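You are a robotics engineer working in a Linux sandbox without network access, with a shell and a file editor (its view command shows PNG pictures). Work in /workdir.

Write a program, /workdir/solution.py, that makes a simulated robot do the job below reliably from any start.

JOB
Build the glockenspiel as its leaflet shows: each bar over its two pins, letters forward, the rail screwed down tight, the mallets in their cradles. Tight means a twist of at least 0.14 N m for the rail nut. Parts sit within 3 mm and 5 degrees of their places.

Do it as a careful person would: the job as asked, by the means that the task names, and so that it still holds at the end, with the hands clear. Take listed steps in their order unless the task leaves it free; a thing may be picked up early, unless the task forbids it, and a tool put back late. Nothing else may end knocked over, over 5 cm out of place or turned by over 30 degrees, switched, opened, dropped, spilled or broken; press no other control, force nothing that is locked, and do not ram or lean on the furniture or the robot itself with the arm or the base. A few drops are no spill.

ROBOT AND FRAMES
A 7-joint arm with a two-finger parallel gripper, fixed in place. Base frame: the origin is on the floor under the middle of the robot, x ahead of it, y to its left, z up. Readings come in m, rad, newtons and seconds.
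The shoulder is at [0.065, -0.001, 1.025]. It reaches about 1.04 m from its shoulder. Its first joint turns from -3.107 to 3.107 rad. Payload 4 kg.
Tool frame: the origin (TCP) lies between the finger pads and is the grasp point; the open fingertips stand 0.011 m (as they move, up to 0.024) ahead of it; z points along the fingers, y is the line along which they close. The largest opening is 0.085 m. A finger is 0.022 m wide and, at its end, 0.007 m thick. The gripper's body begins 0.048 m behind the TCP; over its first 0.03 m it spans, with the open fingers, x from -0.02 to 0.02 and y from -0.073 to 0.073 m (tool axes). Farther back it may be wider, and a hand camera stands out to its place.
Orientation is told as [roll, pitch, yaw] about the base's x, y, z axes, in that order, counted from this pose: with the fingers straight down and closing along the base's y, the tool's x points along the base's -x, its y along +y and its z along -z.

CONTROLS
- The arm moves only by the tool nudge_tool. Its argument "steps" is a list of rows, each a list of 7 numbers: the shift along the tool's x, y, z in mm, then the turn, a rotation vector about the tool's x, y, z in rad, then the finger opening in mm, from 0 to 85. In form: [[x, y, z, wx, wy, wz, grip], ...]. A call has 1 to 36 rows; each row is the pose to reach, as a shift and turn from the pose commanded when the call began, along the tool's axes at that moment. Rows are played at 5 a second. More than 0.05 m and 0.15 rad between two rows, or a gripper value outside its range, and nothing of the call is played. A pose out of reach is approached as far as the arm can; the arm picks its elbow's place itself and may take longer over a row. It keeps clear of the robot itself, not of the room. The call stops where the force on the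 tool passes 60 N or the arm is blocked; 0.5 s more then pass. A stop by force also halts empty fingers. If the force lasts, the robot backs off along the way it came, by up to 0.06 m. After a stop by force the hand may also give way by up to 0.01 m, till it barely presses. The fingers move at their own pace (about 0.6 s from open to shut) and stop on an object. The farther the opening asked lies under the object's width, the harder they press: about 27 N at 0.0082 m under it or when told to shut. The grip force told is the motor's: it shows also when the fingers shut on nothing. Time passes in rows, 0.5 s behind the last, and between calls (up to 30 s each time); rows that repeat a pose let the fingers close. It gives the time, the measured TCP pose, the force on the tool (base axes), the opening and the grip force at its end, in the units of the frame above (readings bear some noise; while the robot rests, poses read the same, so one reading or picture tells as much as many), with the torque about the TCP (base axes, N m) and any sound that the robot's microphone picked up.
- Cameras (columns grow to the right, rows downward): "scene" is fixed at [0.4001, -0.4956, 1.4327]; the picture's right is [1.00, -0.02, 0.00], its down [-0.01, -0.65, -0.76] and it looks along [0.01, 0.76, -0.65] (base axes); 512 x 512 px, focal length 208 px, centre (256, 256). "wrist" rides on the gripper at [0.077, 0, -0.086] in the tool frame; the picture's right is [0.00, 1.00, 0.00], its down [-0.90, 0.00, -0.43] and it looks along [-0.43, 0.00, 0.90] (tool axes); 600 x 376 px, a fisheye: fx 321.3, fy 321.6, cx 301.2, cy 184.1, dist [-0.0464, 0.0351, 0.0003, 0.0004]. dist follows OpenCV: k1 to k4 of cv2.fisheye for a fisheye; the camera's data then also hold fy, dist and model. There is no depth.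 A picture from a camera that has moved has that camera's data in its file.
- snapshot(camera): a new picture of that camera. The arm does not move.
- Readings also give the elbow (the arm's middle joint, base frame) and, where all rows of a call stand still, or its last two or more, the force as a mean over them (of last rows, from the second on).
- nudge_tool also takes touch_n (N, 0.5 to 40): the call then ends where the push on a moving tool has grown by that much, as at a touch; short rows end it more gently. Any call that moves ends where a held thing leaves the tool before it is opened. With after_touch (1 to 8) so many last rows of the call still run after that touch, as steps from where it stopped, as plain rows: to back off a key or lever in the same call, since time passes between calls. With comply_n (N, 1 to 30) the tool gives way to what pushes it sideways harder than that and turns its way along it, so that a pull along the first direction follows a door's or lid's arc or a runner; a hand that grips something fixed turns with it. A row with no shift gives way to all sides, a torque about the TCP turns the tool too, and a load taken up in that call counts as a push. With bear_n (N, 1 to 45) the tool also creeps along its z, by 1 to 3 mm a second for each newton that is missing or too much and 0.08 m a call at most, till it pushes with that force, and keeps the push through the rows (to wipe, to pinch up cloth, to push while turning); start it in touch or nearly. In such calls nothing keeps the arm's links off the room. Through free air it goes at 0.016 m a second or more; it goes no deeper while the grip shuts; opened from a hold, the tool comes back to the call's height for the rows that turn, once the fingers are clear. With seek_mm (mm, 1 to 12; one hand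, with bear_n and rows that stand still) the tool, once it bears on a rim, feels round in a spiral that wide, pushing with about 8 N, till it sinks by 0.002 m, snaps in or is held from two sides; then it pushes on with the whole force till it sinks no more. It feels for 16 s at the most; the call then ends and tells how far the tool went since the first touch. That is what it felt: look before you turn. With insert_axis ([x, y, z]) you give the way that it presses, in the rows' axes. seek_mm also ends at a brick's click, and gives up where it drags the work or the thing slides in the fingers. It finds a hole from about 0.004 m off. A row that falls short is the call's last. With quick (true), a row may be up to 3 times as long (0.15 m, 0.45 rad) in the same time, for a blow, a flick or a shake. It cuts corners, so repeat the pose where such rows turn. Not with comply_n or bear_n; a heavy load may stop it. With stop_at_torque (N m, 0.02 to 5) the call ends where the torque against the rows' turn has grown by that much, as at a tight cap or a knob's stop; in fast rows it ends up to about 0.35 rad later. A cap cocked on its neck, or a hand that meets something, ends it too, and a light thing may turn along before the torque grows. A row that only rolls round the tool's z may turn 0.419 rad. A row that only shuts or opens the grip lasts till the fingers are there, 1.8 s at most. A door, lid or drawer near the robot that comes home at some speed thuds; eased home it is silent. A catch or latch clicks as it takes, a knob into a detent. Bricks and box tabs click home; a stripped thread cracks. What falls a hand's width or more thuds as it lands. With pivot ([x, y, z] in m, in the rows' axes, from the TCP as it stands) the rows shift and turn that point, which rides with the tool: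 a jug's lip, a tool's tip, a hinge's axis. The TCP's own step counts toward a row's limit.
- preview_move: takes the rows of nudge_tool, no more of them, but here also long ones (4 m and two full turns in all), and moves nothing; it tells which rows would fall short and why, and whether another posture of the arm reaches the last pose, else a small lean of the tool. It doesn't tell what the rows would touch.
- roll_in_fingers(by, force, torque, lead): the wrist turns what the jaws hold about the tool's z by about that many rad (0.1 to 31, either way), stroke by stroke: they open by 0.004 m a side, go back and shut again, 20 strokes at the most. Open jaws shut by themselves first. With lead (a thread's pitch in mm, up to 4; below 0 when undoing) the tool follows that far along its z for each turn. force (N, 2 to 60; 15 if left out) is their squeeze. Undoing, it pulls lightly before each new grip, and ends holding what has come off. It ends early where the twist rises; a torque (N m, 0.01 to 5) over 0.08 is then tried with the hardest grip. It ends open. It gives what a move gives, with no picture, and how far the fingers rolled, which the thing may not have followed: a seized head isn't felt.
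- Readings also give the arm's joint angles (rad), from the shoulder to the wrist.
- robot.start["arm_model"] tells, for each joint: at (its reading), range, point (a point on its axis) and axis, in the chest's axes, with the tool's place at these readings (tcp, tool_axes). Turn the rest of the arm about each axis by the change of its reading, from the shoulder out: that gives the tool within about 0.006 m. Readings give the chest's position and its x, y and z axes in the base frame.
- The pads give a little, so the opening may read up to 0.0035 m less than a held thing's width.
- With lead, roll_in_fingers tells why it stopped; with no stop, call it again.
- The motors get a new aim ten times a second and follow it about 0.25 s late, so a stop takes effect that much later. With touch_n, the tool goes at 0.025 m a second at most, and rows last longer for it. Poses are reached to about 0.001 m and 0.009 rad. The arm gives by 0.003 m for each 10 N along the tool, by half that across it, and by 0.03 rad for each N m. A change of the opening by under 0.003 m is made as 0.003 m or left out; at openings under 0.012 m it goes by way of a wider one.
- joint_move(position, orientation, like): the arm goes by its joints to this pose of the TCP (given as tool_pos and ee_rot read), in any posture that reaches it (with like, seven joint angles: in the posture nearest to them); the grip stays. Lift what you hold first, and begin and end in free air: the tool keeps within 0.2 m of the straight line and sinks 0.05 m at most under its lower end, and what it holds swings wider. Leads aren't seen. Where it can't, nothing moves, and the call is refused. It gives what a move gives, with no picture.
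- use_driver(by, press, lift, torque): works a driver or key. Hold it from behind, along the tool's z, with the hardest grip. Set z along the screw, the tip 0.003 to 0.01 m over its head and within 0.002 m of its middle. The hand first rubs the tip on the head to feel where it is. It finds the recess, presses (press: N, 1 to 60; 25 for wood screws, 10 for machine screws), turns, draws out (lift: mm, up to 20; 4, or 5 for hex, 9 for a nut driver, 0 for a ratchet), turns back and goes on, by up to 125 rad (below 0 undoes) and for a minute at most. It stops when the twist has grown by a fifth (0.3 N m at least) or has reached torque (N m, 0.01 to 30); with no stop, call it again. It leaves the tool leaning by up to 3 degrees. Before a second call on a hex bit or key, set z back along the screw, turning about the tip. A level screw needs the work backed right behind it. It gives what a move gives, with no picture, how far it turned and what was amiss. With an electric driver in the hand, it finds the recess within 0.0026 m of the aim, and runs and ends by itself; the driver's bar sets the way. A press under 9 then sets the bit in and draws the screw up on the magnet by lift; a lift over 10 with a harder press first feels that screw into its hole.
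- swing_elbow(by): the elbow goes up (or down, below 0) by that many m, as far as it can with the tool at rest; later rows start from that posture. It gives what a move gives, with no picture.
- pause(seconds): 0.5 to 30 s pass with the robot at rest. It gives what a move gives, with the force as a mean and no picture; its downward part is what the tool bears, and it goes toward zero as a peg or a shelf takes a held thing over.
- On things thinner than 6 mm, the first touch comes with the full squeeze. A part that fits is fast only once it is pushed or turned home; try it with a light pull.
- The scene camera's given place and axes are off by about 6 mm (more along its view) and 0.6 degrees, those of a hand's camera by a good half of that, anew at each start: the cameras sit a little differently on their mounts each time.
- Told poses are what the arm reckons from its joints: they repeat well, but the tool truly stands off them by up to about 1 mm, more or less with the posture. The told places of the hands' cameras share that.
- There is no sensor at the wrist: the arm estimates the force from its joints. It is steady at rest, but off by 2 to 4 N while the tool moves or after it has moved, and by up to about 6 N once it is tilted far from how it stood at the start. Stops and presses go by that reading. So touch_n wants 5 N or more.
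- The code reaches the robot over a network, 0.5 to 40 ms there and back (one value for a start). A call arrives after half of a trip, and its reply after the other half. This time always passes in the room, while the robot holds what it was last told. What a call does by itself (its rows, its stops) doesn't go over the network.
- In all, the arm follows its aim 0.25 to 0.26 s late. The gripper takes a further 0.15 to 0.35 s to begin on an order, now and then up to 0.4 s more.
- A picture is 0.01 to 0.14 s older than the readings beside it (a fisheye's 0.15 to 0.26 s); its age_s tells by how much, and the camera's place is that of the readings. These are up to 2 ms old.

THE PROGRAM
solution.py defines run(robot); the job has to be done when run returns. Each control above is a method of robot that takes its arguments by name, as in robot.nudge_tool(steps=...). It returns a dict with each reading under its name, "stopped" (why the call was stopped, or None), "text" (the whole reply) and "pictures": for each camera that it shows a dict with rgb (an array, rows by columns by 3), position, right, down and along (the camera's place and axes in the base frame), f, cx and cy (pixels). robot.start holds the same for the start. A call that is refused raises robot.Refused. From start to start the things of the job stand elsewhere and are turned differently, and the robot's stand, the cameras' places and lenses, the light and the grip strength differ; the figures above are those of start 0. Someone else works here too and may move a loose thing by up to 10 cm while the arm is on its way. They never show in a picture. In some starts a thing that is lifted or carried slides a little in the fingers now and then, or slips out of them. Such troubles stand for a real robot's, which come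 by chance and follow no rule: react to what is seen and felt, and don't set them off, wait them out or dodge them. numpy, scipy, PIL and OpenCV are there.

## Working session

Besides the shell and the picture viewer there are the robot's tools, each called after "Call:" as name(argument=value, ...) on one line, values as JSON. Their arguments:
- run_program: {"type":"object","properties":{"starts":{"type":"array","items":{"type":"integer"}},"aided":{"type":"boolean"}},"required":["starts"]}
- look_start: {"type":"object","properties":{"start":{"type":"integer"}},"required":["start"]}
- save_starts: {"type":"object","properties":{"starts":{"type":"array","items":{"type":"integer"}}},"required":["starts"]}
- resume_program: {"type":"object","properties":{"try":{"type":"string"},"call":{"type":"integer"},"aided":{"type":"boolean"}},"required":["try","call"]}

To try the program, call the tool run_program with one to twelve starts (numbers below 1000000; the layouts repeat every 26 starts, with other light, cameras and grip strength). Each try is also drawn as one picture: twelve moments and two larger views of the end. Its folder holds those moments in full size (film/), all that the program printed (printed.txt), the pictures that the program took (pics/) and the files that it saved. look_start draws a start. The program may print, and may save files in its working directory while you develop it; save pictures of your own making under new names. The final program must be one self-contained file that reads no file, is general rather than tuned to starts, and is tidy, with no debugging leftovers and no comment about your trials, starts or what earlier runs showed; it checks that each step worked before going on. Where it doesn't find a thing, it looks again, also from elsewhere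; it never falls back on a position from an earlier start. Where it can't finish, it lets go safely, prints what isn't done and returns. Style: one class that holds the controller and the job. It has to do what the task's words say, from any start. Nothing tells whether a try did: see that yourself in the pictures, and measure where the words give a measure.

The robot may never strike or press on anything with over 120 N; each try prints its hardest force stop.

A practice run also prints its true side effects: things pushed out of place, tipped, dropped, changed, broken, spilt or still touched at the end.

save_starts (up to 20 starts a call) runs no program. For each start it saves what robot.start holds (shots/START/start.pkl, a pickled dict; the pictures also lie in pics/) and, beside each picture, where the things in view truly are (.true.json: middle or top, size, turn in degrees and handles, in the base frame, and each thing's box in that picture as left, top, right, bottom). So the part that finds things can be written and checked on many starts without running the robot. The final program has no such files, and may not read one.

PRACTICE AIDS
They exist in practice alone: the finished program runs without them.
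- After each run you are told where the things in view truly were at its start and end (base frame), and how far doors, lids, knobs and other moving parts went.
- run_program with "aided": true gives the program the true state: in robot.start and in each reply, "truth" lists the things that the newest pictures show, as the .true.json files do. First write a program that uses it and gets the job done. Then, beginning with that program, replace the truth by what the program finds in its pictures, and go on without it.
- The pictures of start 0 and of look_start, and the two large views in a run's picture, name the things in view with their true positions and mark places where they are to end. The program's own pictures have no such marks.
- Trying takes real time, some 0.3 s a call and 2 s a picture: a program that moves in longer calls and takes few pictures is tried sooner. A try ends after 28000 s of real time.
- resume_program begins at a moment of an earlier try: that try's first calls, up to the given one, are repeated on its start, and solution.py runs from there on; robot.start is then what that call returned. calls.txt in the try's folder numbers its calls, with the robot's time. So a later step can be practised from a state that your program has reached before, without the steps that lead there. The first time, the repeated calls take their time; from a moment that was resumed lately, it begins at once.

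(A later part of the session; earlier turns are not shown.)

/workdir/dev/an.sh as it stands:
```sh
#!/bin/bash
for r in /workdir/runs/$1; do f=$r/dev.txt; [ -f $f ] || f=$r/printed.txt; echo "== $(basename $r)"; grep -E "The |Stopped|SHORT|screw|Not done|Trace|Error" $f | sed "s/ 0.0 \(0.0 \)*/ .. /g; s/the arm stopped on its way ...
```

```bash
cd /workdir/dev; sed -i 's/| cut -c1/| sed "s\/ 0.0 \\(0.0 \\)*\/ .. \/g; s\/the arm stopped on its way: \/\/; s\/; the commanded.*\/\/" | cut -c1/' an.sh; ./an.sh '036*' 130
```

```text
== 036_start0
464|65    screw 2.2 3.5 .. 0.5 0.5 .. 0.5 1.0 0.5
474|68 The left nut: it is not yet tight on the rail.
607|71    screw 2.2 3.2 .. 1.0 0.5 .. 0.8S 1.0S
632|78 The right nut: it is not where it was.
701|85 SHORT 0.001 0.124 [ 0.62  1.43  1.57  0.58  1.64 -1.69 -3.06] None 0.71
712|85 SHORT 0.0018 0.123 [ 0.63  1.43  1.6   0.59  1.62 -1.7  -3.06] None 0.71
716|85    screw 2.2 0.7 0.5S 0.5S
723|86 SHORT 0.0019 0.217 [ 0.66  1.36  1.61  0.64  1.66 -1.75 -3.05] None 0.705
723|86 The right nut: fell short.
734|88 SHORT 0.0032 0.221 [ 0.65  1.38  1.65  0.61  1.62 -1.77 -3.06] None 0.705
734|88 The right nut: fell short.
744|90 SHORT 0.0015 0.223 [ 0.65  1.36  1.59  0.62  1.68 -1.75 -3.06] None 0.705
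744|90 The right nut: fell short.
754|92 SHORT 0.0022 0.22 [ 0.65  1.37  1.64  0.63  1.63 -1.76 -3.05] None 0.705
754|92 The right nut: fell short.
764|94 SHORT 0.0014 0.223 [ 0.65  1.35  1.56  0.61  1.71 -1.74 -3.07] None 0.705
764|94 The right nut: fell short.
775|96 SHORT 0.0024 0.219 [ 0.65  1.38  1.64  0.62  1.63 -1.77 -3.06] None 0.705
775|96 The right nut: fell short.
785|98 SHORT 0.0024 0.222 [ 0.65  1.37  1.61  0.62  1.65 -1.76 -3.06] None 0.704
785|98 The right nut: fell short.
795|100 SHORT 0.0022 0.214 [ 0.65  1.37  1.62  0.63  1.65 -1.76 -3.06] None 0.704
795|100 The right nut: fell short.
806|102 SHORT 0.0026 0.216 [ 0.65  1.38  1.65  0.62  1.62 -1.78 -3.06] None 0.704
806|102 The right nut: fell short.
816|104 SHORT 0.0023 0.217 [ 0.65  1.38  1.64  0.61  1.63 -1.77 -3.07] None 0.705
816|104 The right nut: fell short.
827|106 SHORT 0.0027 0.22 [ 0.65  1.38  1.64  0.62  1.63 -1.77 -3.06] None 0.704
827|106 The right nut: fell short.
828|106 Stopped: the right nut could not be fitted.
830|106 SHORT 0.0656 0.008 [ 0.65  1.34  1.57  0.61  1.7  -1.76 -3.06] None 0.723
830|106 Not done: right nut, rear mallet, front mallet.
== 036_start11
656|76    screw 2.2 7.0 0.3 .. 0.5 0.5 .. 0.5 .. 1.4 1.4 1.4
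720|87 The right nut: it does not come to rest over its place.
981|129 The right nut: it does not lie well in the fingers.
1328|139    screw 1.8 6.6 .. 0.3 .. 0.3 0.3 .. 0.3 .. 0.3 .. 0.5 .. 0.8 1.4 1.1
1425|157 The glockenspiel is built.
== 036_start12
84|21 The red bar: it does not come to rest over its place.
122|25 The red bar: stopped in row 28: the held thing left the tool
296|55 The blue bar: stopped in row 5: the held thing left the tool
336|63 The purple bar: stopped in row 5: the held thing left the tool
686|90    screw 2.2 4.9 .. 0.4 .. 0.7 .. 1.4 0.4 0.7
740|101 The right nut: it does not come to rest over its place.
964|108    screw 2.2 3.9 .. 0.4 0.7 .. 0.7 0.7 0.7
974|111 The right nut: it is not yet tight on the rail.
1066|115    screw 2.2 1.8 .. 0.7 0.7 0.7
1181|139 The glockenspiel is built.
== 036_start14
74|17 The red bar: stopped in row 13: the held thing left the tool
190|34 The red bar: stopped in row 6: the held thing left the tool
232|42 The red bar: stopped in row 5: the held thing left the tool
383|72 The blue bar: stopped in row 4: the held thing left the tool
427|81 The blue bar: there was no room for the fingers.
476|91 The purple bar: it cannot be seated the way it is held.
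507|95 The purple bar: stopped in row 5: the held thing left the tool
664|120 The rail: it does not go onto its place.
1058|139    screw 2.2 6.7 .. 0.5 0.3 .. 0.3 .. 0.3 .. 1.3 0.8S
1368|149    screw 2.2 6.7 .. 0.5 0.3 .. 1.3S 1.3
1464|167 The glockenspiel is built.
== 036_start19
155|33 The teal bar: stopped in row 5: the held thing left the tool
662|83    screw 2.2 6.7 .. 0.4 0.4 .. 0.3 0.4 .. 0.4 .. 0.7 0.7S
730|94 The right nut: it does not come to rest over its place.
1208|144 The right nut: it does not lie well in the fingers.
1267|153 The right nut: it does not come to rest over its place.
1686|170    screw 2.2 6.7 .. 0.4 .. 0.4 .. 0.4 1.4 1.4
1783|188 The glockenspiel is built.
== 036_start23
624|64    screw 2.2 7.0 .. 0.5 0.3 .. 0.8 0.5 .. 0.8 0.3 .. 0.5 1.3 1.3
645|70 SHORT 0.0099 0.012 [ 0.26  1.52 -0.55  0.32  0.37  0.46  0.22] None 0.725
645|70 The right nut: fell short.
647|70 SHORT 0.0095 0.009 [ 0.26  1.46 -0.53  0.34  0.37  0.51  0.2 ] None 0.724
658|74 The right nut: it is not where it was.
680|79 The right nut: the fingers did not close on it.
700|83 SHORT 0.0135 0.015 [ 0.37  1.48 -0.05  0.31  0.04  0.46  0.02] None 0.726
700|83 The right nut: fell short.
702|83 SHORT 0.014 0.016 [ 0.37  1.44 -0.05  0.32  0.04  0.51  0.02] None 0.725
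825|92 The right nut: it does not come to rest over its place.
857|96 SHORT 0.014 0.016 [ 0.39  1.48  0.25  0.32 -0.48  0.48  0.29] None 0.726
857|96 The right nut: fell short.
859|96 SHORT 0.0128 0.016 [ 0.39  1.44  0.26  0.33 -0.46  0.53  0.27] None 0.725
874|100 SHORT 0.0132 0.018 [ 0.41  1.48  0.41  0.32 -0.7   0.49  0.36] None 0.726
874|100 The right nut: fell short.
876|100 SHORT 0.0127 0.018 [ 0.43  1.44  0.5   0.34 -0.78  0.56  0.36] None 0.725
908|110 SHORT 0.0139 0.018 [ 0.49  1.5   0.79  0.35 -1.04  0.52  0.3 ] None 0.726
908|110 The right nut: fell short.
909|110 SHORT 0.0138 0.017 [ 0.49  1.45  0.79  0.36 -1.02  0.57  0.29] None 0.724
940|120 SHORT 0.0098 0.008 [ 0.46  1.5   0.8   0.32 -1.13  0.59  0.41] None 0.727
940|120 The right nut: fell short.
941|120 SHORT 0.0097 0.009 [ 0.46  1.45  0.8   0.33 -1.1   0.64  0.4 ] None 0.727
1282|128    screw 1.8 6.9 0.5 .. 0.3 0.8 .. 0.8 0.5 .. 0.8 0.8 .. 0.5 0.8 .. 0.5 1.8 1.8
1398|152 The glockenspiel is built.
```

```bash
cd /workdir/dev && cat p0_head.py
```

```text
"""Builds the glockenspiel: eight bars, the keeper rail, two nuts and two mallets.

Poses are 4 x 4 matrices in the base frame, lengths are metres. The axes of the instrument's
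frame stand on the table under its middle: x runs from the long bars to the short ones, y from
the mallets to the rail. Parts are found as outlines in the pictures of the hand's camera, and
each is aimed from a picture that shows it in the fingers together with its place.
"""
from contextlib import suppress
from functools import partial
from itertools import islice, product
from types import SimpleNamespace

import cv2
import numpy as np
from scipy.optimize import least_squares
from scipy.spatial.transform import Rotation

MM = 1e-3
UP = np.array([0.0, 0.0, 1.0])

# The kit. Bars are listed in the leaflet's order.
BAR_NAMES = ['red', 'orange', 'yellow', 'green', 'teal', 'blue', 'purple', 'pink']
BAR_HUES = [(-7, 13), (16, 36), (37, 70), (105, 145), (152, 195), (203, 235), (258, 320), (325, 362)]
BAR_LENGTHS = 0.15 * 2 ** (-np.array([0, 2, 4, 5, 7, 9, 11, 12]) / 24)
BAR_WIDTH, BAR_HEIGHT, BAR_HOLE = 25 * MM, 5 * MM, 2.85 * MM
NODE = 0.276                      # a bar's holes lie this share of its length from its middle
PIN_X = (31 * np.arange(8) - 108.5) * MM
ROW_Y, FELT_Z, PIN_Z = 67.5 * MM, 32 * MM, 42 * MM
PLATE = np.array([159.7, 107.15, 12]) * MM
STUD_X, COLLAR_Z, STUD_Z = 146 * MM, 43 * MM, 62 * MM
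RAIL_HALF, RAIL_HOLE = np.array([158, 9, 4]) * MM, 3.5 * MM
NUT_RADIUS, NUT_HEIGHT, NUT_BORE = 11 * MM, 12 * MM, 3.2 * MM
SHAFT_RADIUS, TAIL_X, HEAD_X, HEAD_RADIUS = 3.5 * MM, -100 * MM, 98 * MM, 9.5 * MM
CRADLE_Y, CRADLE_Z = (-65.5 * MM, -91.5 * MM), 25.5 * MM
MAT = np.array([100, 150, 5]) * MM          # the bars and mallets come on two such mats
MAT_BARS_Y, MAT_MALLET_Y, SLAT_Z, REST_MALLET_Z = -60 * MM, 121 * MM, 15 * MM, 19 * MM
LEAFLET_WIDTH, LEAFLET_HEIGHT, LEAFLET_LEAN = 420 * MM, 300 * MM, 0.49
PLATE_COLOUR = np.array([1.0, 0.72, 0.44])
TABLE_Z = 0.725                   # first guess of a table's height; it is measured

# The hand.
UPPER_ARM, FOREARM, WRIST_TO_TCP = 0.4208, 0.3143, 0.3095
EASY_STRETCH, FULL_STRETCH = 0.69, 0.729
MOUNT_PLACE, MOUNT_ANGLES = (0.0768, 0.0, -0.0866), (-0.445, 0.0, np.pi / 2)
PAD_HALF = 11 * MM
APPROACH = 32 * MM                # the fingers wait this far over a part for a last look
SURVEYS = ((0.29, 0.0), (0.25, 0.06), (0.25, -0.06))      # camera distance, shift of the looks
TWIST = 0.4                       # N m at which a stroke on a nut ends


def pose(place=(0, 0, 0), turn=(0, 0, 0)):
    """A pose from a place and a rotation vector or matrix."""
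    out = np.eye(4)
    out[:3, :3] = turn if np.ndim(turn) == 2 else Rotation.from_rotvec(turn).as_matrix()
    out[:3, 3] = place
    return out


def flat(place, yaw=0.0):
    return pose(place, (0, 0, yaw))


def inv(a):
    return pose(-a[:3, 3] @ a[:3, :3], a[:3, :3].T)


def apply(a, points):
    return np.asarray(points) @ a[:3, :3].T + a[:3, 3]


def shifted(a, by):
    return pose(a[:3, 3] + by, a[:3, :3])


def rotvec(a):
    return Rotation.from_matrix(a[:3, :3]).as_rotvec()


def gap(a, b):
    """The distance and the angle between two poses."""
    d = inv(a) @ b
    return np.linalg.norm(d[:3, 3]), np.linalg.norm(rotvec(d))


def blend(a, b, share):
    d = inv(a) @ b
    return a @ pose(d[:3, 3] * share, rotvec(d) * share)


def yaw_of(a):
    return np.arctan2(a[1, 0], a[0, 0])


def tilt_of(a):
    return np.arccos(np.clip(abs(a[2, 2]), 0, 1))


def wrap(angle):
    return (angle + np.pi) % (2 * np.pi) - np.pi


def unit(v):
    v = np.asarray(v, float)
    return v / (np.linalg.norm(v, axis=-1, keepdims=True) + 1e-12)


def hand(place, heading, lean=0.0):
    """A tool pose with the camera on the side `heading` and the fingers leaning that way."""
    ahead = np.array([np.cos(heading), np.sin(heading), 0.0])
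    x = np.cos(lean) * ahead + np.sin(lean) * UP
    z = np.sin(lean) * ahead - np.cos(lean) * UP
    return pose(place, np.column_stack([x, np.cross(z, x), z]))


def hue_and_saturation(colours):
    return cv2.cvtColor(np.nanmedian(colours, 0).astype(np.float32)[None, None], cv2.COLOR_RGB2HSV)[0, 0, :2]


def tip_length(opening):
    """How far the fingertips stand ahead of the TCP at an opening."""
    return np.interp(opening / MM, [0, 12, 25, 35, 45, 60, 85], [24.2, 24.6, 24.2, 23.4, 22.2, 19.1, 11.3]) * MM


# Outlines are rows of: point, tangent, outward direction, colour change going outward (0: any).

def marks(points, tangents, outward, tint=(0, 0, 0)):
    return np.hstack(np.broadcast_arrays(np.atleast_2d(points), tangents, outward, np.asarray(tint, float)))


def line(a, b, outward, tint=(0, 0, 0), step=4 * MM, least=6):
    a, b = np.asarray(a, float), np.asarray(b, float)
    length = np.linalg.norm(b - a)
    spare = min(1.5 * MM / length, 0.3)
    share = np.linspace(spare, 1 - spare, max(least, int(length / step)))[:, None]
    return marks(a + share * (b - a), unit(b - a), unit(outward), tint)


def ring(centre, radius, tint=(0, 0, 0), angles=np.arange(12) * np.pi / 6):
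    out = np.column_stack([np.cos(angles), np.sin(angles), 0 * angles])
    return marks(np.asarray(centre) + radius * out, np.cross(UP, out), out, tint)


def box_outline(eye, place, half, tint=(0, 0, 0), step=4 * MM, creases=False):
    """The silhouette of a box with the pose `place`, as seen from `eye`, and the creases within it."""
    eye, axes, rows = apply(inv(place), eye), np.eye(3), []
    for (along, i, j), si, sj in product(((0, 1, 2), (1, 0, 2), (2, 0, 1)), (-1, 1), (-1, 1)):
        facing = np.array([si * eye[i] - half[i], sj * eye[j] - half[j]]) / np.linalg.norm(eye)
        if (facing.prod() < 0 or creases and facing.min() > 0.2) and half[along] > 3 * MM:
            middle = si * half[i] * axes[i] + sj * half[j] * axes[j]
            ends = apply(place, [middle - half[along] * axes[along], middle + half[along] * axes[along]])
            rows.append(line(*ends, place[:3, :3] @ (si * axes[i] + sj * axes[j]), tint, step))
    return np.vstack(rows)


def rod_outline(eye, a, b, radius, tint=(0, 0, 0), least=3):
    a, b = np.asarray(a, float), np.asarray(b, float)
    side = unit(np.cross(b - a, eye - a))
    return np.vstack([line(a + s * radius * side, b + s * radius * side, s * side, tint, least=least) for s in (-1, 1)])


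def ball_outline(eye, centre, radius, away, tint=(0, 0, 0), spread=1.2, count=7):
    """The part of a ball's silhouette that faces `away`."""
    sight = unit(np.asarray(centre) - eye)
    side = unit(np.cross(sight, away))
    angles = np.linspace(-spread, spread, count)[:, None]
    out = np.cos(angles) * np.cross(side, sight) + np.sin(angles) * side
    return marks(centre + radius * out, np.cross(sight, out), out, tint)


def post_outline(eye, foot, radius, height, tint=(0, 0, 0), top=None, count=7):
    """An upright cylinder: the near rim of its foot, its sides and a 'round' or 'flat' top."""
    foot = np.asarray(foot, float)
    arc = np.arctan2(*(eye - foot)[1::-1]) + np.linspace(-1.3, 1.3, count)
    rows = [ring(foot, radius, tint, arc), rod_outline(eye, foot, foot + height * UP, radius, tint, least=2)]
    if top == 'round':
        rows.append(ball_outline(eye, foot + height * UP, radius, UP, tint, count=count))
    elif top == 'flat':
        rows.append(ring(foot + height * UP, radius, tint, arc + np.pi))
    return np.vstack(rows)


def frame_outline(eye):
    rows = [box_outline(eye, flat((0, ROW_Y, FELT_Z - 0.65 * MM)), np.array([125.85, 4.92, 0.65]) * MM, (0.3, 1, 0)),
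            box_outline(eye, flat((0, -2.57 * MM, FELT_Z - 0.65 * MM), 0.1138), np.array([128.65, 5.87, 0.65]) * MM,
                        (0.3, 1, 0)),
            box_outline(eye, flat((0, 0, PLATE[2] / 2)), PLATE * (1, 1, 0.5), (-0.7, 0, 0.7))]
    for x, length in zip(PIN_X, BAR_LENGTHS):
        for y in (ROW_Y, ROW_Y - 2 * NODE * length):
            rows.append(post_outline(eye, (x, y, FELT_Z + 0.6 * MM), 2 * MM, 7.25 * MM, (1, 0, 0), 'round', 4))
    for x in (-STUD_X, STUD_X):
        rows.append(post_outline(eye, (x, ROW_Y, 30.8 * MM), 6.65 * MM, 12 * MM, (-0.3, -0.3, 1)))
        rows.append(rod_outline(eye, (x, ROW_Y, 52 * MM), (x, ROW_Y, STUD_Z - MM), 3 * MM, least=5))
    return np.vstack(rows)


def bar_outline(eye, index):
    """A bar has its origin in its middle and its letter at the end toward -x."""
    length = BAR_LENGTHS[index]
    top = np.sign(eye[2]) * BAR_HEIGHT / 2
    holes = [ring((s * NODE * length, 0, top), BAR_HOLE) for s in (-1, 1)]
    half = np.array([length, BAR_WIDTH, BAR_HEIGHT]) / 2
    return np.vstack([box_outline(eye, pose(), half, step=2.5 * MM, creases=True)] + holes)


def rail_outline(eye):
    holes = [ring((s * STUD_X, 0, RAIL_HALF[2]), RAIL_HOLE) for s in (-1, 1)]
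    return np.vstack([box_outline(eye, pose(), RAIL_HALF, creases=True)] + holes)


def nut_outline(eye):
    top = UP * NUT_HEIGHT / 2
    return np.vstack([post_outline(eye, -top, NUT_RADIUS, NUT_HEIGHT, top='flat', count=14),
                      ring(top, NUT_RADIUS, angles=np.arctan2(eye[1], eye[0]) + np.linspace(-1, 1, 9)),
                      ring(top, NUT_BORE, (0.6, 0.6, 0.6), np.arange(20) * np.pi / 10)])


def mallet_outline(eye):
    axis = np.array([1.0, 0, 0])
    neck = (HEAD_X - HEAD_RADIUS + 0.6 * MM) * axis
    return np.vstack([rod_outline(eye, TAIL_X * axis, neck, SHAFT_RADIUS, (-1, 0, 0.4)),
                      ball_outline(eye, HEAD_X * axis, HEAD_RADIUS, axis, (0.6, 0.6, 0.6), spread=2.3, count=30)])


def leaflet_outline(eye):
    """The leaflet has its origin on the table under the middle of its lower edge."""
    left, up = np.array([-LEAFLET_WIDTH / 2, 0, 0]), np.array([0, np.sin(LEAFLET_LEAN), np.cos(LEAFLET_LEAN)])
    tint = (-0.8, -0.4, 0.4)
    return np.vstack([line(left, -left, -up, tint, 10 * MM)] +
                     [line(s * left, s * left + LEAFLET_HEIGHT * up, s * left, tint, 10 * MM) for s in (-1, 1)])


def box_points(half, step):
    """Points along the edges of a box."""
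    rows = []
    for along, i, j in ((0, 1, 2), (1, 0, 2), (2, 0, 1)):
        run = np.linspace(-1, 1, max(2, int(2 * half[along] / step) + 2))
        for si in (-1, 1):
            for sj in (-1, 1):
                edge = np.zeros((len(run), 3))
                edge[:, along], edge[:, i], edge[:, j] = run, si, sj
                rows.append(edge * half)
    return np.vstack(rows)


def span(low, high):
    """A box, as pose and half sizes, from two corners in millimetres."""
    low, high = np.array(low) * MM, np.array(high) * MM
    return pose((low + high) / 2), np.abs(high - low) / 2


def finger_boxes(opening):
    """Boxes round the pads, fingers and knuckles, in the tool's axes."""
    w, tip, boxes = opening / 2 / MM, tip_length(opening) / MM, []
    for s in (-1, 1):
        boxes += [span((-11, s * w, tip - 38), (11, s * (w + 7), tip)),
                  span((-8, s * (w + 7), tip - 40), (8, s * (w + 13), tip - 3)),
                  span((-19, s * (w + 1), -60), (19, s * (w + 34), tip - 41))]
    return boxes


def hand_boxes(opening):
    """The fingers, the palm, the wrist, the camera and the plug behind it."""
    return finger_boxes(opening) + [span((-12, -71, -88), (12, 71, -48)), span((-46, -46, -340), (46, 46, -78)),
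                                    span((46, -66, -135), (115, 66, -72)), span((-70, -15, -135), (-40, 15, -95))]


def frame_boxes():
    """The plate, the two ribs with their pins, the studs and the cradles."""
    front, half = span((-134, -9, 0), (134, 9, 42))
    return [span((-160, -108, 0), (160, 108, 12)), span((-156, 58, 0), (156, 77, 43)),
            (flat((0, -2.6 * MM, 0), 0.1138) @ front, half), span((-150, 64, 0), (-142, 71, 62)),
            span((142, 64, 0), (150, 71, 62)), span((-80, -102, 0), (-72, -55, 32)), span((76, -102, 0), (84, -55, 32))]


def mat_boxes():
    """The mat, the two slats under the bars and the two posts under the mallet."""
    return [span((-100, -150, -10), (100, 150, 3)), span((-100, -91, 0), (100, -82, 14)),
            span((-100, -38, 0), (100, -29, 14)), span((-81, 109, 0), (-71, 132, 26)), span((75, 109, 0), (85, 132, 26))]


def leaflet_boxes(spare=0):
    """The leaning sheet with the prop behind it."""
    sheet, half = span((-210 - spare, -1, -5), (210 + spare, 175, 301))
    return [(pose(turn=(-LEAFLET_LEAN, 0, 0)) @ sheet, half)]


def placed(place, boxes):
    return [(place @ box, half) for box, half in boxes]


def clearance(ones, others):
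    """The least gap between two lists of boxes, by their separating axes."""
    (a, half_a), (b, half_b) = (map(np.array, zip(*boxes)) for boxes in (ones, others))
    turn = np.einsum('aji,bjk->abik', a[:, :3, :3], b[:, :3, :3])
    shift = np.einsum('aji,abj->abi', a[:, :3, :3], b[None, :, :3, 3] - a[:, None, :3, 3])
    own, theirs = np.broadcast_to(np.eye(3), turn.shape), turn.swapaxes(2, 3)
    crossed = np.cross(own[:, :, :, None], theirs[:, :, None]).reshape(*turn.shape[:2], 9, 3)
    axes = unit(np.concatenate([own, theirs, crossed], 2))
    gaps = (np.abs(axes @ shift[..., None]) - np.abs(axes) @ half_a[:, None, :, None]
            - np.abs(axes @ turn) @ half_b[None, :, :, None])
    return gaps.max(2).min()


def behind(eye, points, boxes, margin=1.2 * MM):
    """Which points the boxes hide from the eye."""
    hit = np.zeros(len(points), bool)
    for place, half in boxes:
        start, ends = apply(inv(place), eye), apply(inv(place), points)
        shares = (np.array([-1, 1])[:, None, None] * (half + margin) - start) / (ends - start + 1e-12)
        enter, leave = shares.min(0).max(1), shares.max(0).min(1)
        hit |= (enter < leave) & (enter < 1) & (leave > 0)
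    return hit


def grip_at(x, z, heading, lean, width):
    """A tool pose in a part's axes; the pads close on the place x and reach down to the height z."""
    tool, tip = hand((0, 0, 0), heading, lean), tip_length(width)
    middle, corner = apply(tool, [(-0.87 * PAD_HALF * np.tanh(lean / 0.4), 0, tip), (-PAD_HALF, 0, tip)])
    return shifted(tool, (x - middle[0], -middle[1], z - corner[2]))


def make_kit():
    """The parts, in the leaflet's order.

    half: the half sizes of a box round it; width: what the fingers close on; length, hues: of its
    coloured face; rest: the height of its origin as it comes; seat: its pose in the frame's axes;
    hover: how far over its seat it is just clear; grips, seats: the ways to hold it and to seat it,
    each with a cost; snags, stuck: where fingers met something beside it and where it was pushed.
    """
    def part(kind, name, seat, turns, **facts):
        kit.append(SimpleNamespace(kind=kind, name=name, pose=None, done=False, face_down=False, snags=[], stuck=[],
                                   seat=seat, seats=[(cost, seat @ turn) for cost, turn in turns], **facts))

    kit, circle, leans = [], np.arange(96) * np.pi / 48, np.arange(5) * 0.15
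    for k, (name, length, hues) in enumerate(zip(BAR_NAMES, BAR_LENGTHS, BAR_HUES)):
        part('bar', f'{name} bar', outline=partial(bar_outline, index=k), width=BAR_WIDTH, length=length, hues=hues,
             half=np.array([length, BAR_WIDTH, BAR_HEIGHT]) / 2, rest=SLAT_Z + BAR_HEIGHT / 2, hover=13 * MM,
             seat=flat((PIN_X[k], ROW_Y - NODE * length, FELT_Z + BAR_HEIGHT / 2), np.pi / 2), turns=[(0, pose())],
             grips=[(20 * abs(x) + 400 * high, grip_at(x, high - BAR_HEIGHT / 2, heading, lean, BAR_WIDTH))
                    for x, high, heading, lean in product(np.linspace(-1, 1, 9) * (length / 2 - 8 * MM), (0, MM),
                                                          (0, np.pi), leans)],
             end_grips=[grip_at((12 * MM - length / 2) * np.cos(heading), -BAR_HEIGHT / 2, heading, lean, BAR_WIDTH)
                        for heading, lean in product((0, np.pi), (0.6, 0.7, 0.8, 0.9))])
    part('rail', 'rail', outline=rail_outline, width=2 * RAIL_HALF[1], length=2 * RAIL_HALF[0], hues=(8, 34),
         half=RAIL_HALF, rest=RAIL_HALF[2], seat=flat((0, ROW_Y, COLLAR_Z + RAIL_HALF[2])), hover=24 * MM,
         grips=[(abs(x - 0.078) * 25 + 400 * high,
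                 grip_at(x * np.cos(heading), high - 2.5 * MM, heading, lean, 2 * RAIL_HALF[1]))
                for x, high, heading, lean in product((0.078, 0.092, 0.06, 0.035), (0, 2 * MM), (0, np.pi), leans)],
         turns=[(12 * abs(roll), pose(turn=(roll, 0, 0)) @ flat((0, 0, 0), yaw))
                for roll, yaw in product(np.linspace(-0.16, 0.16, 17), (0, np.pi))])
    for which, x in (('left', -STUD_X), ('right', STUD_X)):
        part('nut', f'{which} nut', outline=nut_outline, width=2 * NUT_RADIUS, length=2 * NUT_RADIUS,
             half=np.array([NUT_RADIUS, NUT_RADIUS, NUT_HEIGHT / 2]), rest=NUT_HEIGHT / 2, hover=15 * MM,
             seat=flat((x, ROW_Y, COLLAR_Z + 2 * RAIL_HALF[2] + NUT_HEIGHT / 2)),
             grips=[(100 * high, grip_at(0, high - 4 * MM, heading, lean, 2 * NUT_RADIUS))
                    for high, heading, lean in product((0, 3.5 * MM), circle, np.linspace(0, 1.1, 9) ** 0.7)],
             turns=[(0, flat((0, 0, 0), yaw)) for yaw in circle[::4]])
    for which, y in zip(('rear', 'front'), CRADLE_Y):
        part('mallet', f'{which} mallet', outline=mallet_outline, width=2 * SHAFT_RADIUS, length=192 * MM, hues=(12, 55),
             half=np.array([HEAD_X + HEAD_RADIUS, SHAFT_RADIUS, SHAFT_RADIUS]), rest=REST_MALLET_Z,
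             seat=flat((0, y, CRADLE_Z)), hover=15 * MM,
             grips=[(abs(x - 0.04) * 15 + 200 * high,
                     pose(turn=(roll, 0, 0)) @ grip_at(x, high - 6 * MM, 0, lean, 2 * SHAFT_RADIUS))
                    for x, high, roll, lean in product((0.04, 0.025, 0.055, 0.0), (0, 3 * MM),
                                                       np.linspace(-0.75, 0.75, 11), (0, 0.25, 0.5))],
             turns=[(0, pose(turn=(roll, 0, 0))) for roll in np.linspace(-0.9, 0.9, 13)])
    return kit


def bulk(part, place):
    """Boxes round a part at a pose."""
    head = [(place @ pose((HEAD_X, 0, 0)), np.full(3, HEAD_RADIUS))] if part.kind == 'mallet' else []
    return [(place, part.half)] + head
```

```bash
cd /workdir/dev && cat p1_motion.py
```

```text
class Setback(Exception):
    """A step did not work and may be tried again."""


class Failure(Exception):
    """The job cannot go on."""


class Builder:
    """The controller of the arm, its sight, and the job."""

    def __init__(self, robot):
        self.robot = robot
        self.reading = robot.start
        self.aim = self.tool                  # the pose that the arm was last told to hold
        self.opening = min(self.reading['width'], 0.085)
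        arm = robot.start['arm_model']
        self.shoulder = np.array(robot.start['chest position']) + [*arm['point'][0][:2], arm['point'][1][2]]
        self.mount = pose(MOUNT_PLACE, Rotation.from_euler('xyz', MOUNT_ANGLES).as_matrix())
        self.trim = pose()                    # the camera's true pose in its told pose
        self.balance = np.ones(3)             # gains that take the colour cast out of its pictures
        self.table = TABLE_Z
        self.frame = self.leaflet = None
        self.kit = make_kit()
        self.mats = []
        self.part = self.held = None          # the part in the fingers and its pose in the tool's axes

    # ---------------------------------------------------------------- moving

    @property
    def tool(self):
        turn = Rotation.from_euler('xyz', self.reading['ee_rot']).as_matrix() @ np.diag([-1.0, 1.0, -1.0])
        return pose(self.reading['tool_pos'], turn)

    def stretch(self, tool):
        """The distance from the shoulder to the wrist that a tool pose needs."""
        return np.linalg.norm(tool[:3, 3] - WRIST_TO_TCP * tool[:3, 2] - self.shoulder)

    def bearing(self, place):
        return np.arctan2(place[1] - self.shoulder[1], place[0] - self.shoulder[0])

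    def play(self, poses, opening=None, **options):
        """Goes through poses, one a row. Returns why the arm stopped early, if it did."""
        if opening is not None:
            self.opening = opening
        for first in range(0, len(poses), 36):
            part, start = poses[first:first + 36], self.aim
            rows = [[*(d[:3, 3] / MM).tolist(), *rotvec(d).tolist(), float(self.opening / MM)]
                    for d in (inv(start) @ p for p in part)]
            self.reading = self.robot.nudge_tool(steps=rows, **options)
            distance, angle = gap(part[-1], self.tool)
            if self.reading['stopped'] or distance > 6 * MM or angle > 0.05:
                print('SHORT', round(distance, 4), round(angle, 3), np.round(self.reading['joint angles'], 2), self.reading['stopped'], round(self.stretch(part[-1]), 3)) if not self.reading['stopped'] else 0  # DEV
                self.aim = self.tool
                return self.reading['stopped'] or 'fell short'
            self.aim = part[-1]
        return None

    @staticmethod
    def rows(a, b, step=0.04, turn=0.12):
        distance, angle = gap(a, b)
        count = int(max(1, np.ceil(distance / step), np.ceil(angle / turn)))
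        return [blend(a, b, k / count) for k in range(1, count + 1)]

    def move(self, *targets, opening=None, step=0.04, rest=1, **options):
        """Goes straight from pose to pose."""
        poses = [self.aim]
        for target in targets:
            poses += self.rows(poses[-1], target, step, min(0.12, 4 * step))
        return self.play(poses[1:] + poses[-1:] * rest, opening, **options)

    def set_fingers(self, opening):
        self.play([self.aim] * 2, opening)

    # ---------------------------------------------------------------- keeping clear

    def reachable(self, tool, spare=0.0):
        """Whether the arm takes a pose with its elbow up and its wrist joints inside their ranges."""
        stretch, ahead = self.stretch(tool), unit(tool[:3, 3] - WRIST_TO_TCP * tool[:3, 2] - self.shoulder)
        if not 0.27 < stretch < FULL_STRETCH + spare:
            return False
        side = unit(np.cross(UP, ahead))
        bend = np.arccos(min(1, (FOREARM ** 2 + stretch ** 2 - UPPER_ARM ** 2) / (2 * FOREARM * stretch)))
        hinge = np.cross(np.cos(bend) * ahead + np.sin(bend) * np.cross(side, ahead), tool[:3, 2])
        return hinge @ side > 0.3 - 30 * spare and -unit(hinge) @ tool[:3, 1] > np.cos(2.7)

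    def others(self, but):
        """Boxes round the parts that are not in the hand, but for one."""
        return [box for part in self.kit if part.pose is not None and part is not but and part is not self.part
                for box in bulk(part, self.frame @ part.seat if part.done else part.pose)]

    def obstacles(self, but=None):
        """Boxes round all that is known to stand in the way; the leaflet's comes last."""
        boxes = [(pose((0, 0, self.table - 0.503)), np.array([2, 2, 0.5]))] + self.others(but)
        boxes += [box for mat in self.mats for box in placed(mat, mat_boxes())]
        if self.frame is not None:
            boxes += placed(self.frame, frame_boxes())
            if self.leaflet is not None:
                boxes += placed(self.leaflet, leaflet_boxes())
            else:
                boxes += placed(self.frame @ pose((0, 0.12, 0)), leaflet_boxes(spare=110))
        return boxes

    def routes(self, start, goal):
        """Ways between two poses as lists of corners, low and direct ones first."""
        def raised(tool, z):
            tool = shifted(tool, UP * max(0, self.table + z - tool[2, 3]))
            inward = unit((self.shoulder - tool[:3, 3]) * (1, 1, 0))
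            return shifted(tool, inward * max(0, self.stretch(tool) - FULL_STRETCH + 3 * MM))

        def forward(tool):
            return shifted(tool, -self.frame[:3, 1] * max(0, apply(inv(self.frame), tool[:3, 3])[1] - 0.02))

        middle, halfway = apply(self.frame, (0, -0.1, 0.1)), (start + goal)[:3, 3] / 2
        ways = [[], [forward(start)], [forward(goal)], [forward(start), forward(goal)],
                [hand(halfway, self.bearing(halfway), 0.1)],
                [forward(start), hand(middle, self.bearing(middle), 0.2), forward(goal)]]
        for heights in ((0.06, 0.08, 0.1, 0.12), (0.15, 0.19, 0.24)):
            for way, z in product(ways, heights):
                if self.part is not None or z > 0.09:
                    yield [start] + [raised(corner, z) for corner in (start, *way, goal)] + [goal]

    def escapes(self, tool):
        """Poses before and above one in a tight corner, with the hand more upright."""
        upright = hand(tool[:3, 3], self.bearing(tool[:3, 3]))
        for back, up, side, share in product((0.15, 0.1, 0.2), (0.04, 0.01, 0.08), (0, 0.04, -0.04), (0.3, 0.1)):
            yield shifted(blend(tool, upright, share), self.frame[:3, :3] @ (side, -back, up))

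    def travel(self, goal, opening=None):
        """Goes to a pose by a way that keeps the hand and its load clear of everything known."""
        def free(tool):
            least = min(10 * MM, here + gap(self.aim, tool)[0] / 10, there + gap(goal, tool)[0] / 10)
            return self.reachable(tool, 3 * MM) and clearance(placed(tool, boxes), obstacles) > least

        def passable(*corners):
            return all(free(tool) for a, b in zip(corners, corners[1:]) for tool in self.rows(a, b, 0.012, 0.06))

        def ends():
            yield self.aim, goal
            yield from product(*([end, *islice((via for via in self.escapes(end) if passable(end, via)), 2)]
                                 for end in (self.aim, goal)))

        if opening is not None and opening < self.opening:
            self.set_fingers(opening)
        obstacles, boxes = self.obstacles(), hand_boxes(self.opening if opening is None else opening)
        if self.part is not None:
            boxes = hand_boxes(self.part.width) + bulk(self.part, self.held)
        here, there = (clearance(placed(tool, boxes), obstacles) - MM for tool in (self.aim, goal))
        for first, last in ends():
            for corners in self.routes(first, last):
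                if passable(*corners):
                    corners = [b for a, b in zip([self.aim] + corners, corners + [goal]) if max(gap(a, b)) > 1e-4]
                    why = self.move(*corners or [goal], opening=opening, step=0.045 if self.part is None else 0.022, rest=2)
                    if why:
                        raise Setback(f'the arm stopped on its way: {why}')
                    self.aim = blend(self.aim, self.tool, 0.4)
                    return
        raise Setback('no clear way for the hand')

    def look_at(self, point, distance, turn=0.0, slant=0.0, opening=0.085):
        """Takes a picture of a point from overhead, or with a slant, as nearly as the arm can."""
        obstacles, bearing = self.obstacles(), self.bearing(point)
        square = yaw_of(self.frame) + np.pi / 2
        leans = sorted((0.0, 0.2, 0.4, 0.55, 0.7, 0.85, 1.0), key=lambda lean: abs(lean + slant - 0.38))
        headings = (square + turn, bearing + turn / 2, bearing, bearing - 0.5, bearing + 0.5)
        for sight, lean, heading in product(((0, -0.05, 1), (0, -0.35, 1.15), (0, -0.55, 1.5)), leans, headings):
            tool = hand((0, 0, 0), heading, lean)
            tool = shifted(tool, point - apply(tool @ self.mount, distance * np.array(sight)))
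            if (self.reachable(tool) and self.stretch(tool) < 0.715
                    and clearance(placed(tool, hand_boxes(opening)), obstacles) > 15 * MM):
                self.travel(tool, opening)
                return self.look()
        return None

    # ---------------------------------------------------------------- seeing

    def view_of(self, picture):
        axes = Rotation.from_matrix(np.column_stack([picture[k] for k in ('right', 'down', 'along')])).as_matrix()
        told = pose(picture['position'], axes)
        return dict(picture, image=(picture['rgb'] * self.balance).astype(np.float32), told=told,
                    camera=told @ self.trim, tool=told @ inv(self.mount), opening=self.reading['width'])

    def look(self):
        return self.view_of(self.robot.snapshot(camera='wrist')['pictures']['wrist'])

    @staticmethod
    def project(view, points):
        q = apply(inv(view['camera']), points)
        radius = np.hypot(q[..., 0], q[..., 1]) + 1e-12
        angle = np.minimum(np.arctan2(radius, q[..., 2]), 1.6)
        scale = angle * np.polyval([*view['dist'][::-1], 1], angle ** 2) / radius
        return scale[..., None] * q[..., :2] * (view['f'], view['fy']) + (view['cx'], view['cy'])

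    def visible(self, view, pixels):
        """Which pixels lie in the picture and clear of the gripper."""
        if 'mask' not in view:
            mask = view['mask'] = np.pad(np.ones(np.array(view['image'].shape[:2]) - 6, np.uint8), 3)
            for place, half in placed(view['tool'], finger_boxes(view['opening'])):
                corners = self.project(view, apply(place, box_points(half, 0.02))).astype(np.float32)
                hull = np.round(cv2.convexHull(corners) * 4).astype(np.int32)
                cv2.fillConvexPoly(mask, hull, 0, shift=2)
                cv2.polylines(mask, [hull], True, 0, 5, shift=2)
        return self.sample(view['mask'], pixels, cv2.INTER_NEAREST) > 0

    @staticmethod
    def sample(image, pixels, mode=cv2.INTER_LINEAR):
        grid = np.ascontiguousarray(pixels, np.float32)
        out = cv2.remap(image, grid if grid.ndim == 3 else grid[:, None], None, mode)
        return out if grid.ndim == 3 else out[:, 0]

    def edges(self, view, outline, place, reach, hidden):
        """Seeks each point of an outline within `reach` pixels across its edge.

        Returns the points, the pixels that each moves outward for a metre along the base's
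        axes, the pixels by which its edge lies farther out, the edge's contrast, and on which
        side it is darker.
        """
        rows = outline(apply(inv(place), view['camera'][:3, 3]))
        points = apply(place, rows[:, :3])
        pixels = self.project(view, points)
        seen = self.visible(view, pixels) & ~behind(view['camera'][:3, 3], points, hidden)
        if not seen.any():
            return np.zeros((0, 3)), np.zeros((0, 3)), np.zeros(0), np.zeros(0), np.zeros(0)
        rows, points, pixels = rows[seen], points[seen], pixels[seen]
        slopes = np.stack([self.project(view, points + 1e-5 * axis) - pixels for axis in np.eye(3)], -1) / 1e-5
        along = unit(np.einsum('nij,nj->ni', slopes, rows[:, 3:6] @ place[:3, :3].T))
        across = along[:, ::-1] * (1, -1)
        across *= np.sign(np.einsum('ni,nij,nj->n', across, slopes, rows[:, 6:9] @ place[:3, :3].T))[:, None]
        steps = np.arange(-reach - 1, reach + 1.01, 0.25)
        run = pixels[:, None] + steps[None, :, None] * across[:, None]
        profile = sum(self.sample(view['image'], run + s * along[:, None], cv2.INTER_CUBIC) for s in (-0.8, 0, 0.8)) / 3
        change, steps, tint = profile[:, 6:] - profile[:, :-6], steps[3:-3], rows[:, 9:]
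        contrast = np.where(tint.any(1)[:, None], np.einsum('nsc,nc->ns', change, tint), np.linalg.norm(change, axis=2))
        before, here, after = contrast[:, :-2], contrast[:, 1:-1], contrast[:, 2:]
        peaks = np.where((here > before) & (here >= after), here, 0)
        best = np.arange(len(rows)), np.argmax(peaks * np.exp(-0.5 * (steps[1:-1] / reach) ** 2), 1)
        bend = np.minimum(before[best] - 2 * here[best] + after[best], -1e-6)
        offset = steps[1:-1][best[1]] + 0.25 * np.clip(0.5 * (before[best] - after[best]) / bend, -0.5, 0.5)
        darker = np.tanh(-change[:, 1:-1][best].mean(1) / 25)
        return points, np.einsum('ni,nij->nj', across, slopes), offset, np.maximum(peaks[best], 0), darker

    @staticmethod
    def weights(offset, contrast, reach):
        """Faint edges and outliers count for less."""
        return contrast ** 2 / (contrast ** 2 + 64) / (1 + (offset / max(0.5, reach / 3)) ** 2) ** 2 / 0.5 ** 2

    def fit(self, views, outline, place, slack, reaches=(8, 5, 3, 2, 1.5), hidden=()):
        """Fits a thing's pose to its edges. `slack` is how far the pose may be off, along and
        about the thing's own axes, in mm and mrad. Bright things may look a little larger than
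        they are. Returns the pose and the share of its outline in view that was found."""
        start, prior = place, np.diag(1 / np.r_[np.maximum(slack, 0.01) * MM, 0.3] ** 2)
        for reach in reaches:
            found = [self.edges(view, outline, place, reach, hidden) for view in views]
            points, slopes, offset, contrast, darker = (np.concatenate(part) for part in zip(*found))
            if len(points) < 12:
                return place, 0.0
            turning = np.cross(points - place[:3, 3], slopes)
            jacobian = np.column_stack([slopes @ place[:3, :3], turning @ place[:3, :3], darker])
            drift = inv(start) @ place
            step = np.zeros(7)
            for widen in (4, 2, 1, 1):
                weighted = jacobian.T * self.weights(offset - jacobian @ step, contrast, reach * widen)
                step = np.linalg.solve(weighted @ jacobian + prior,
                                       weighted @ offset - prior @ np.r_[drift[:3, 3], rotvec(drift), 0])
            place = place @ pose(step[:3], step[3:6])
        return place, float(np.mean((np.abs(offset - jacobian @ step) < 0.8) & (contrast > 4)))
```

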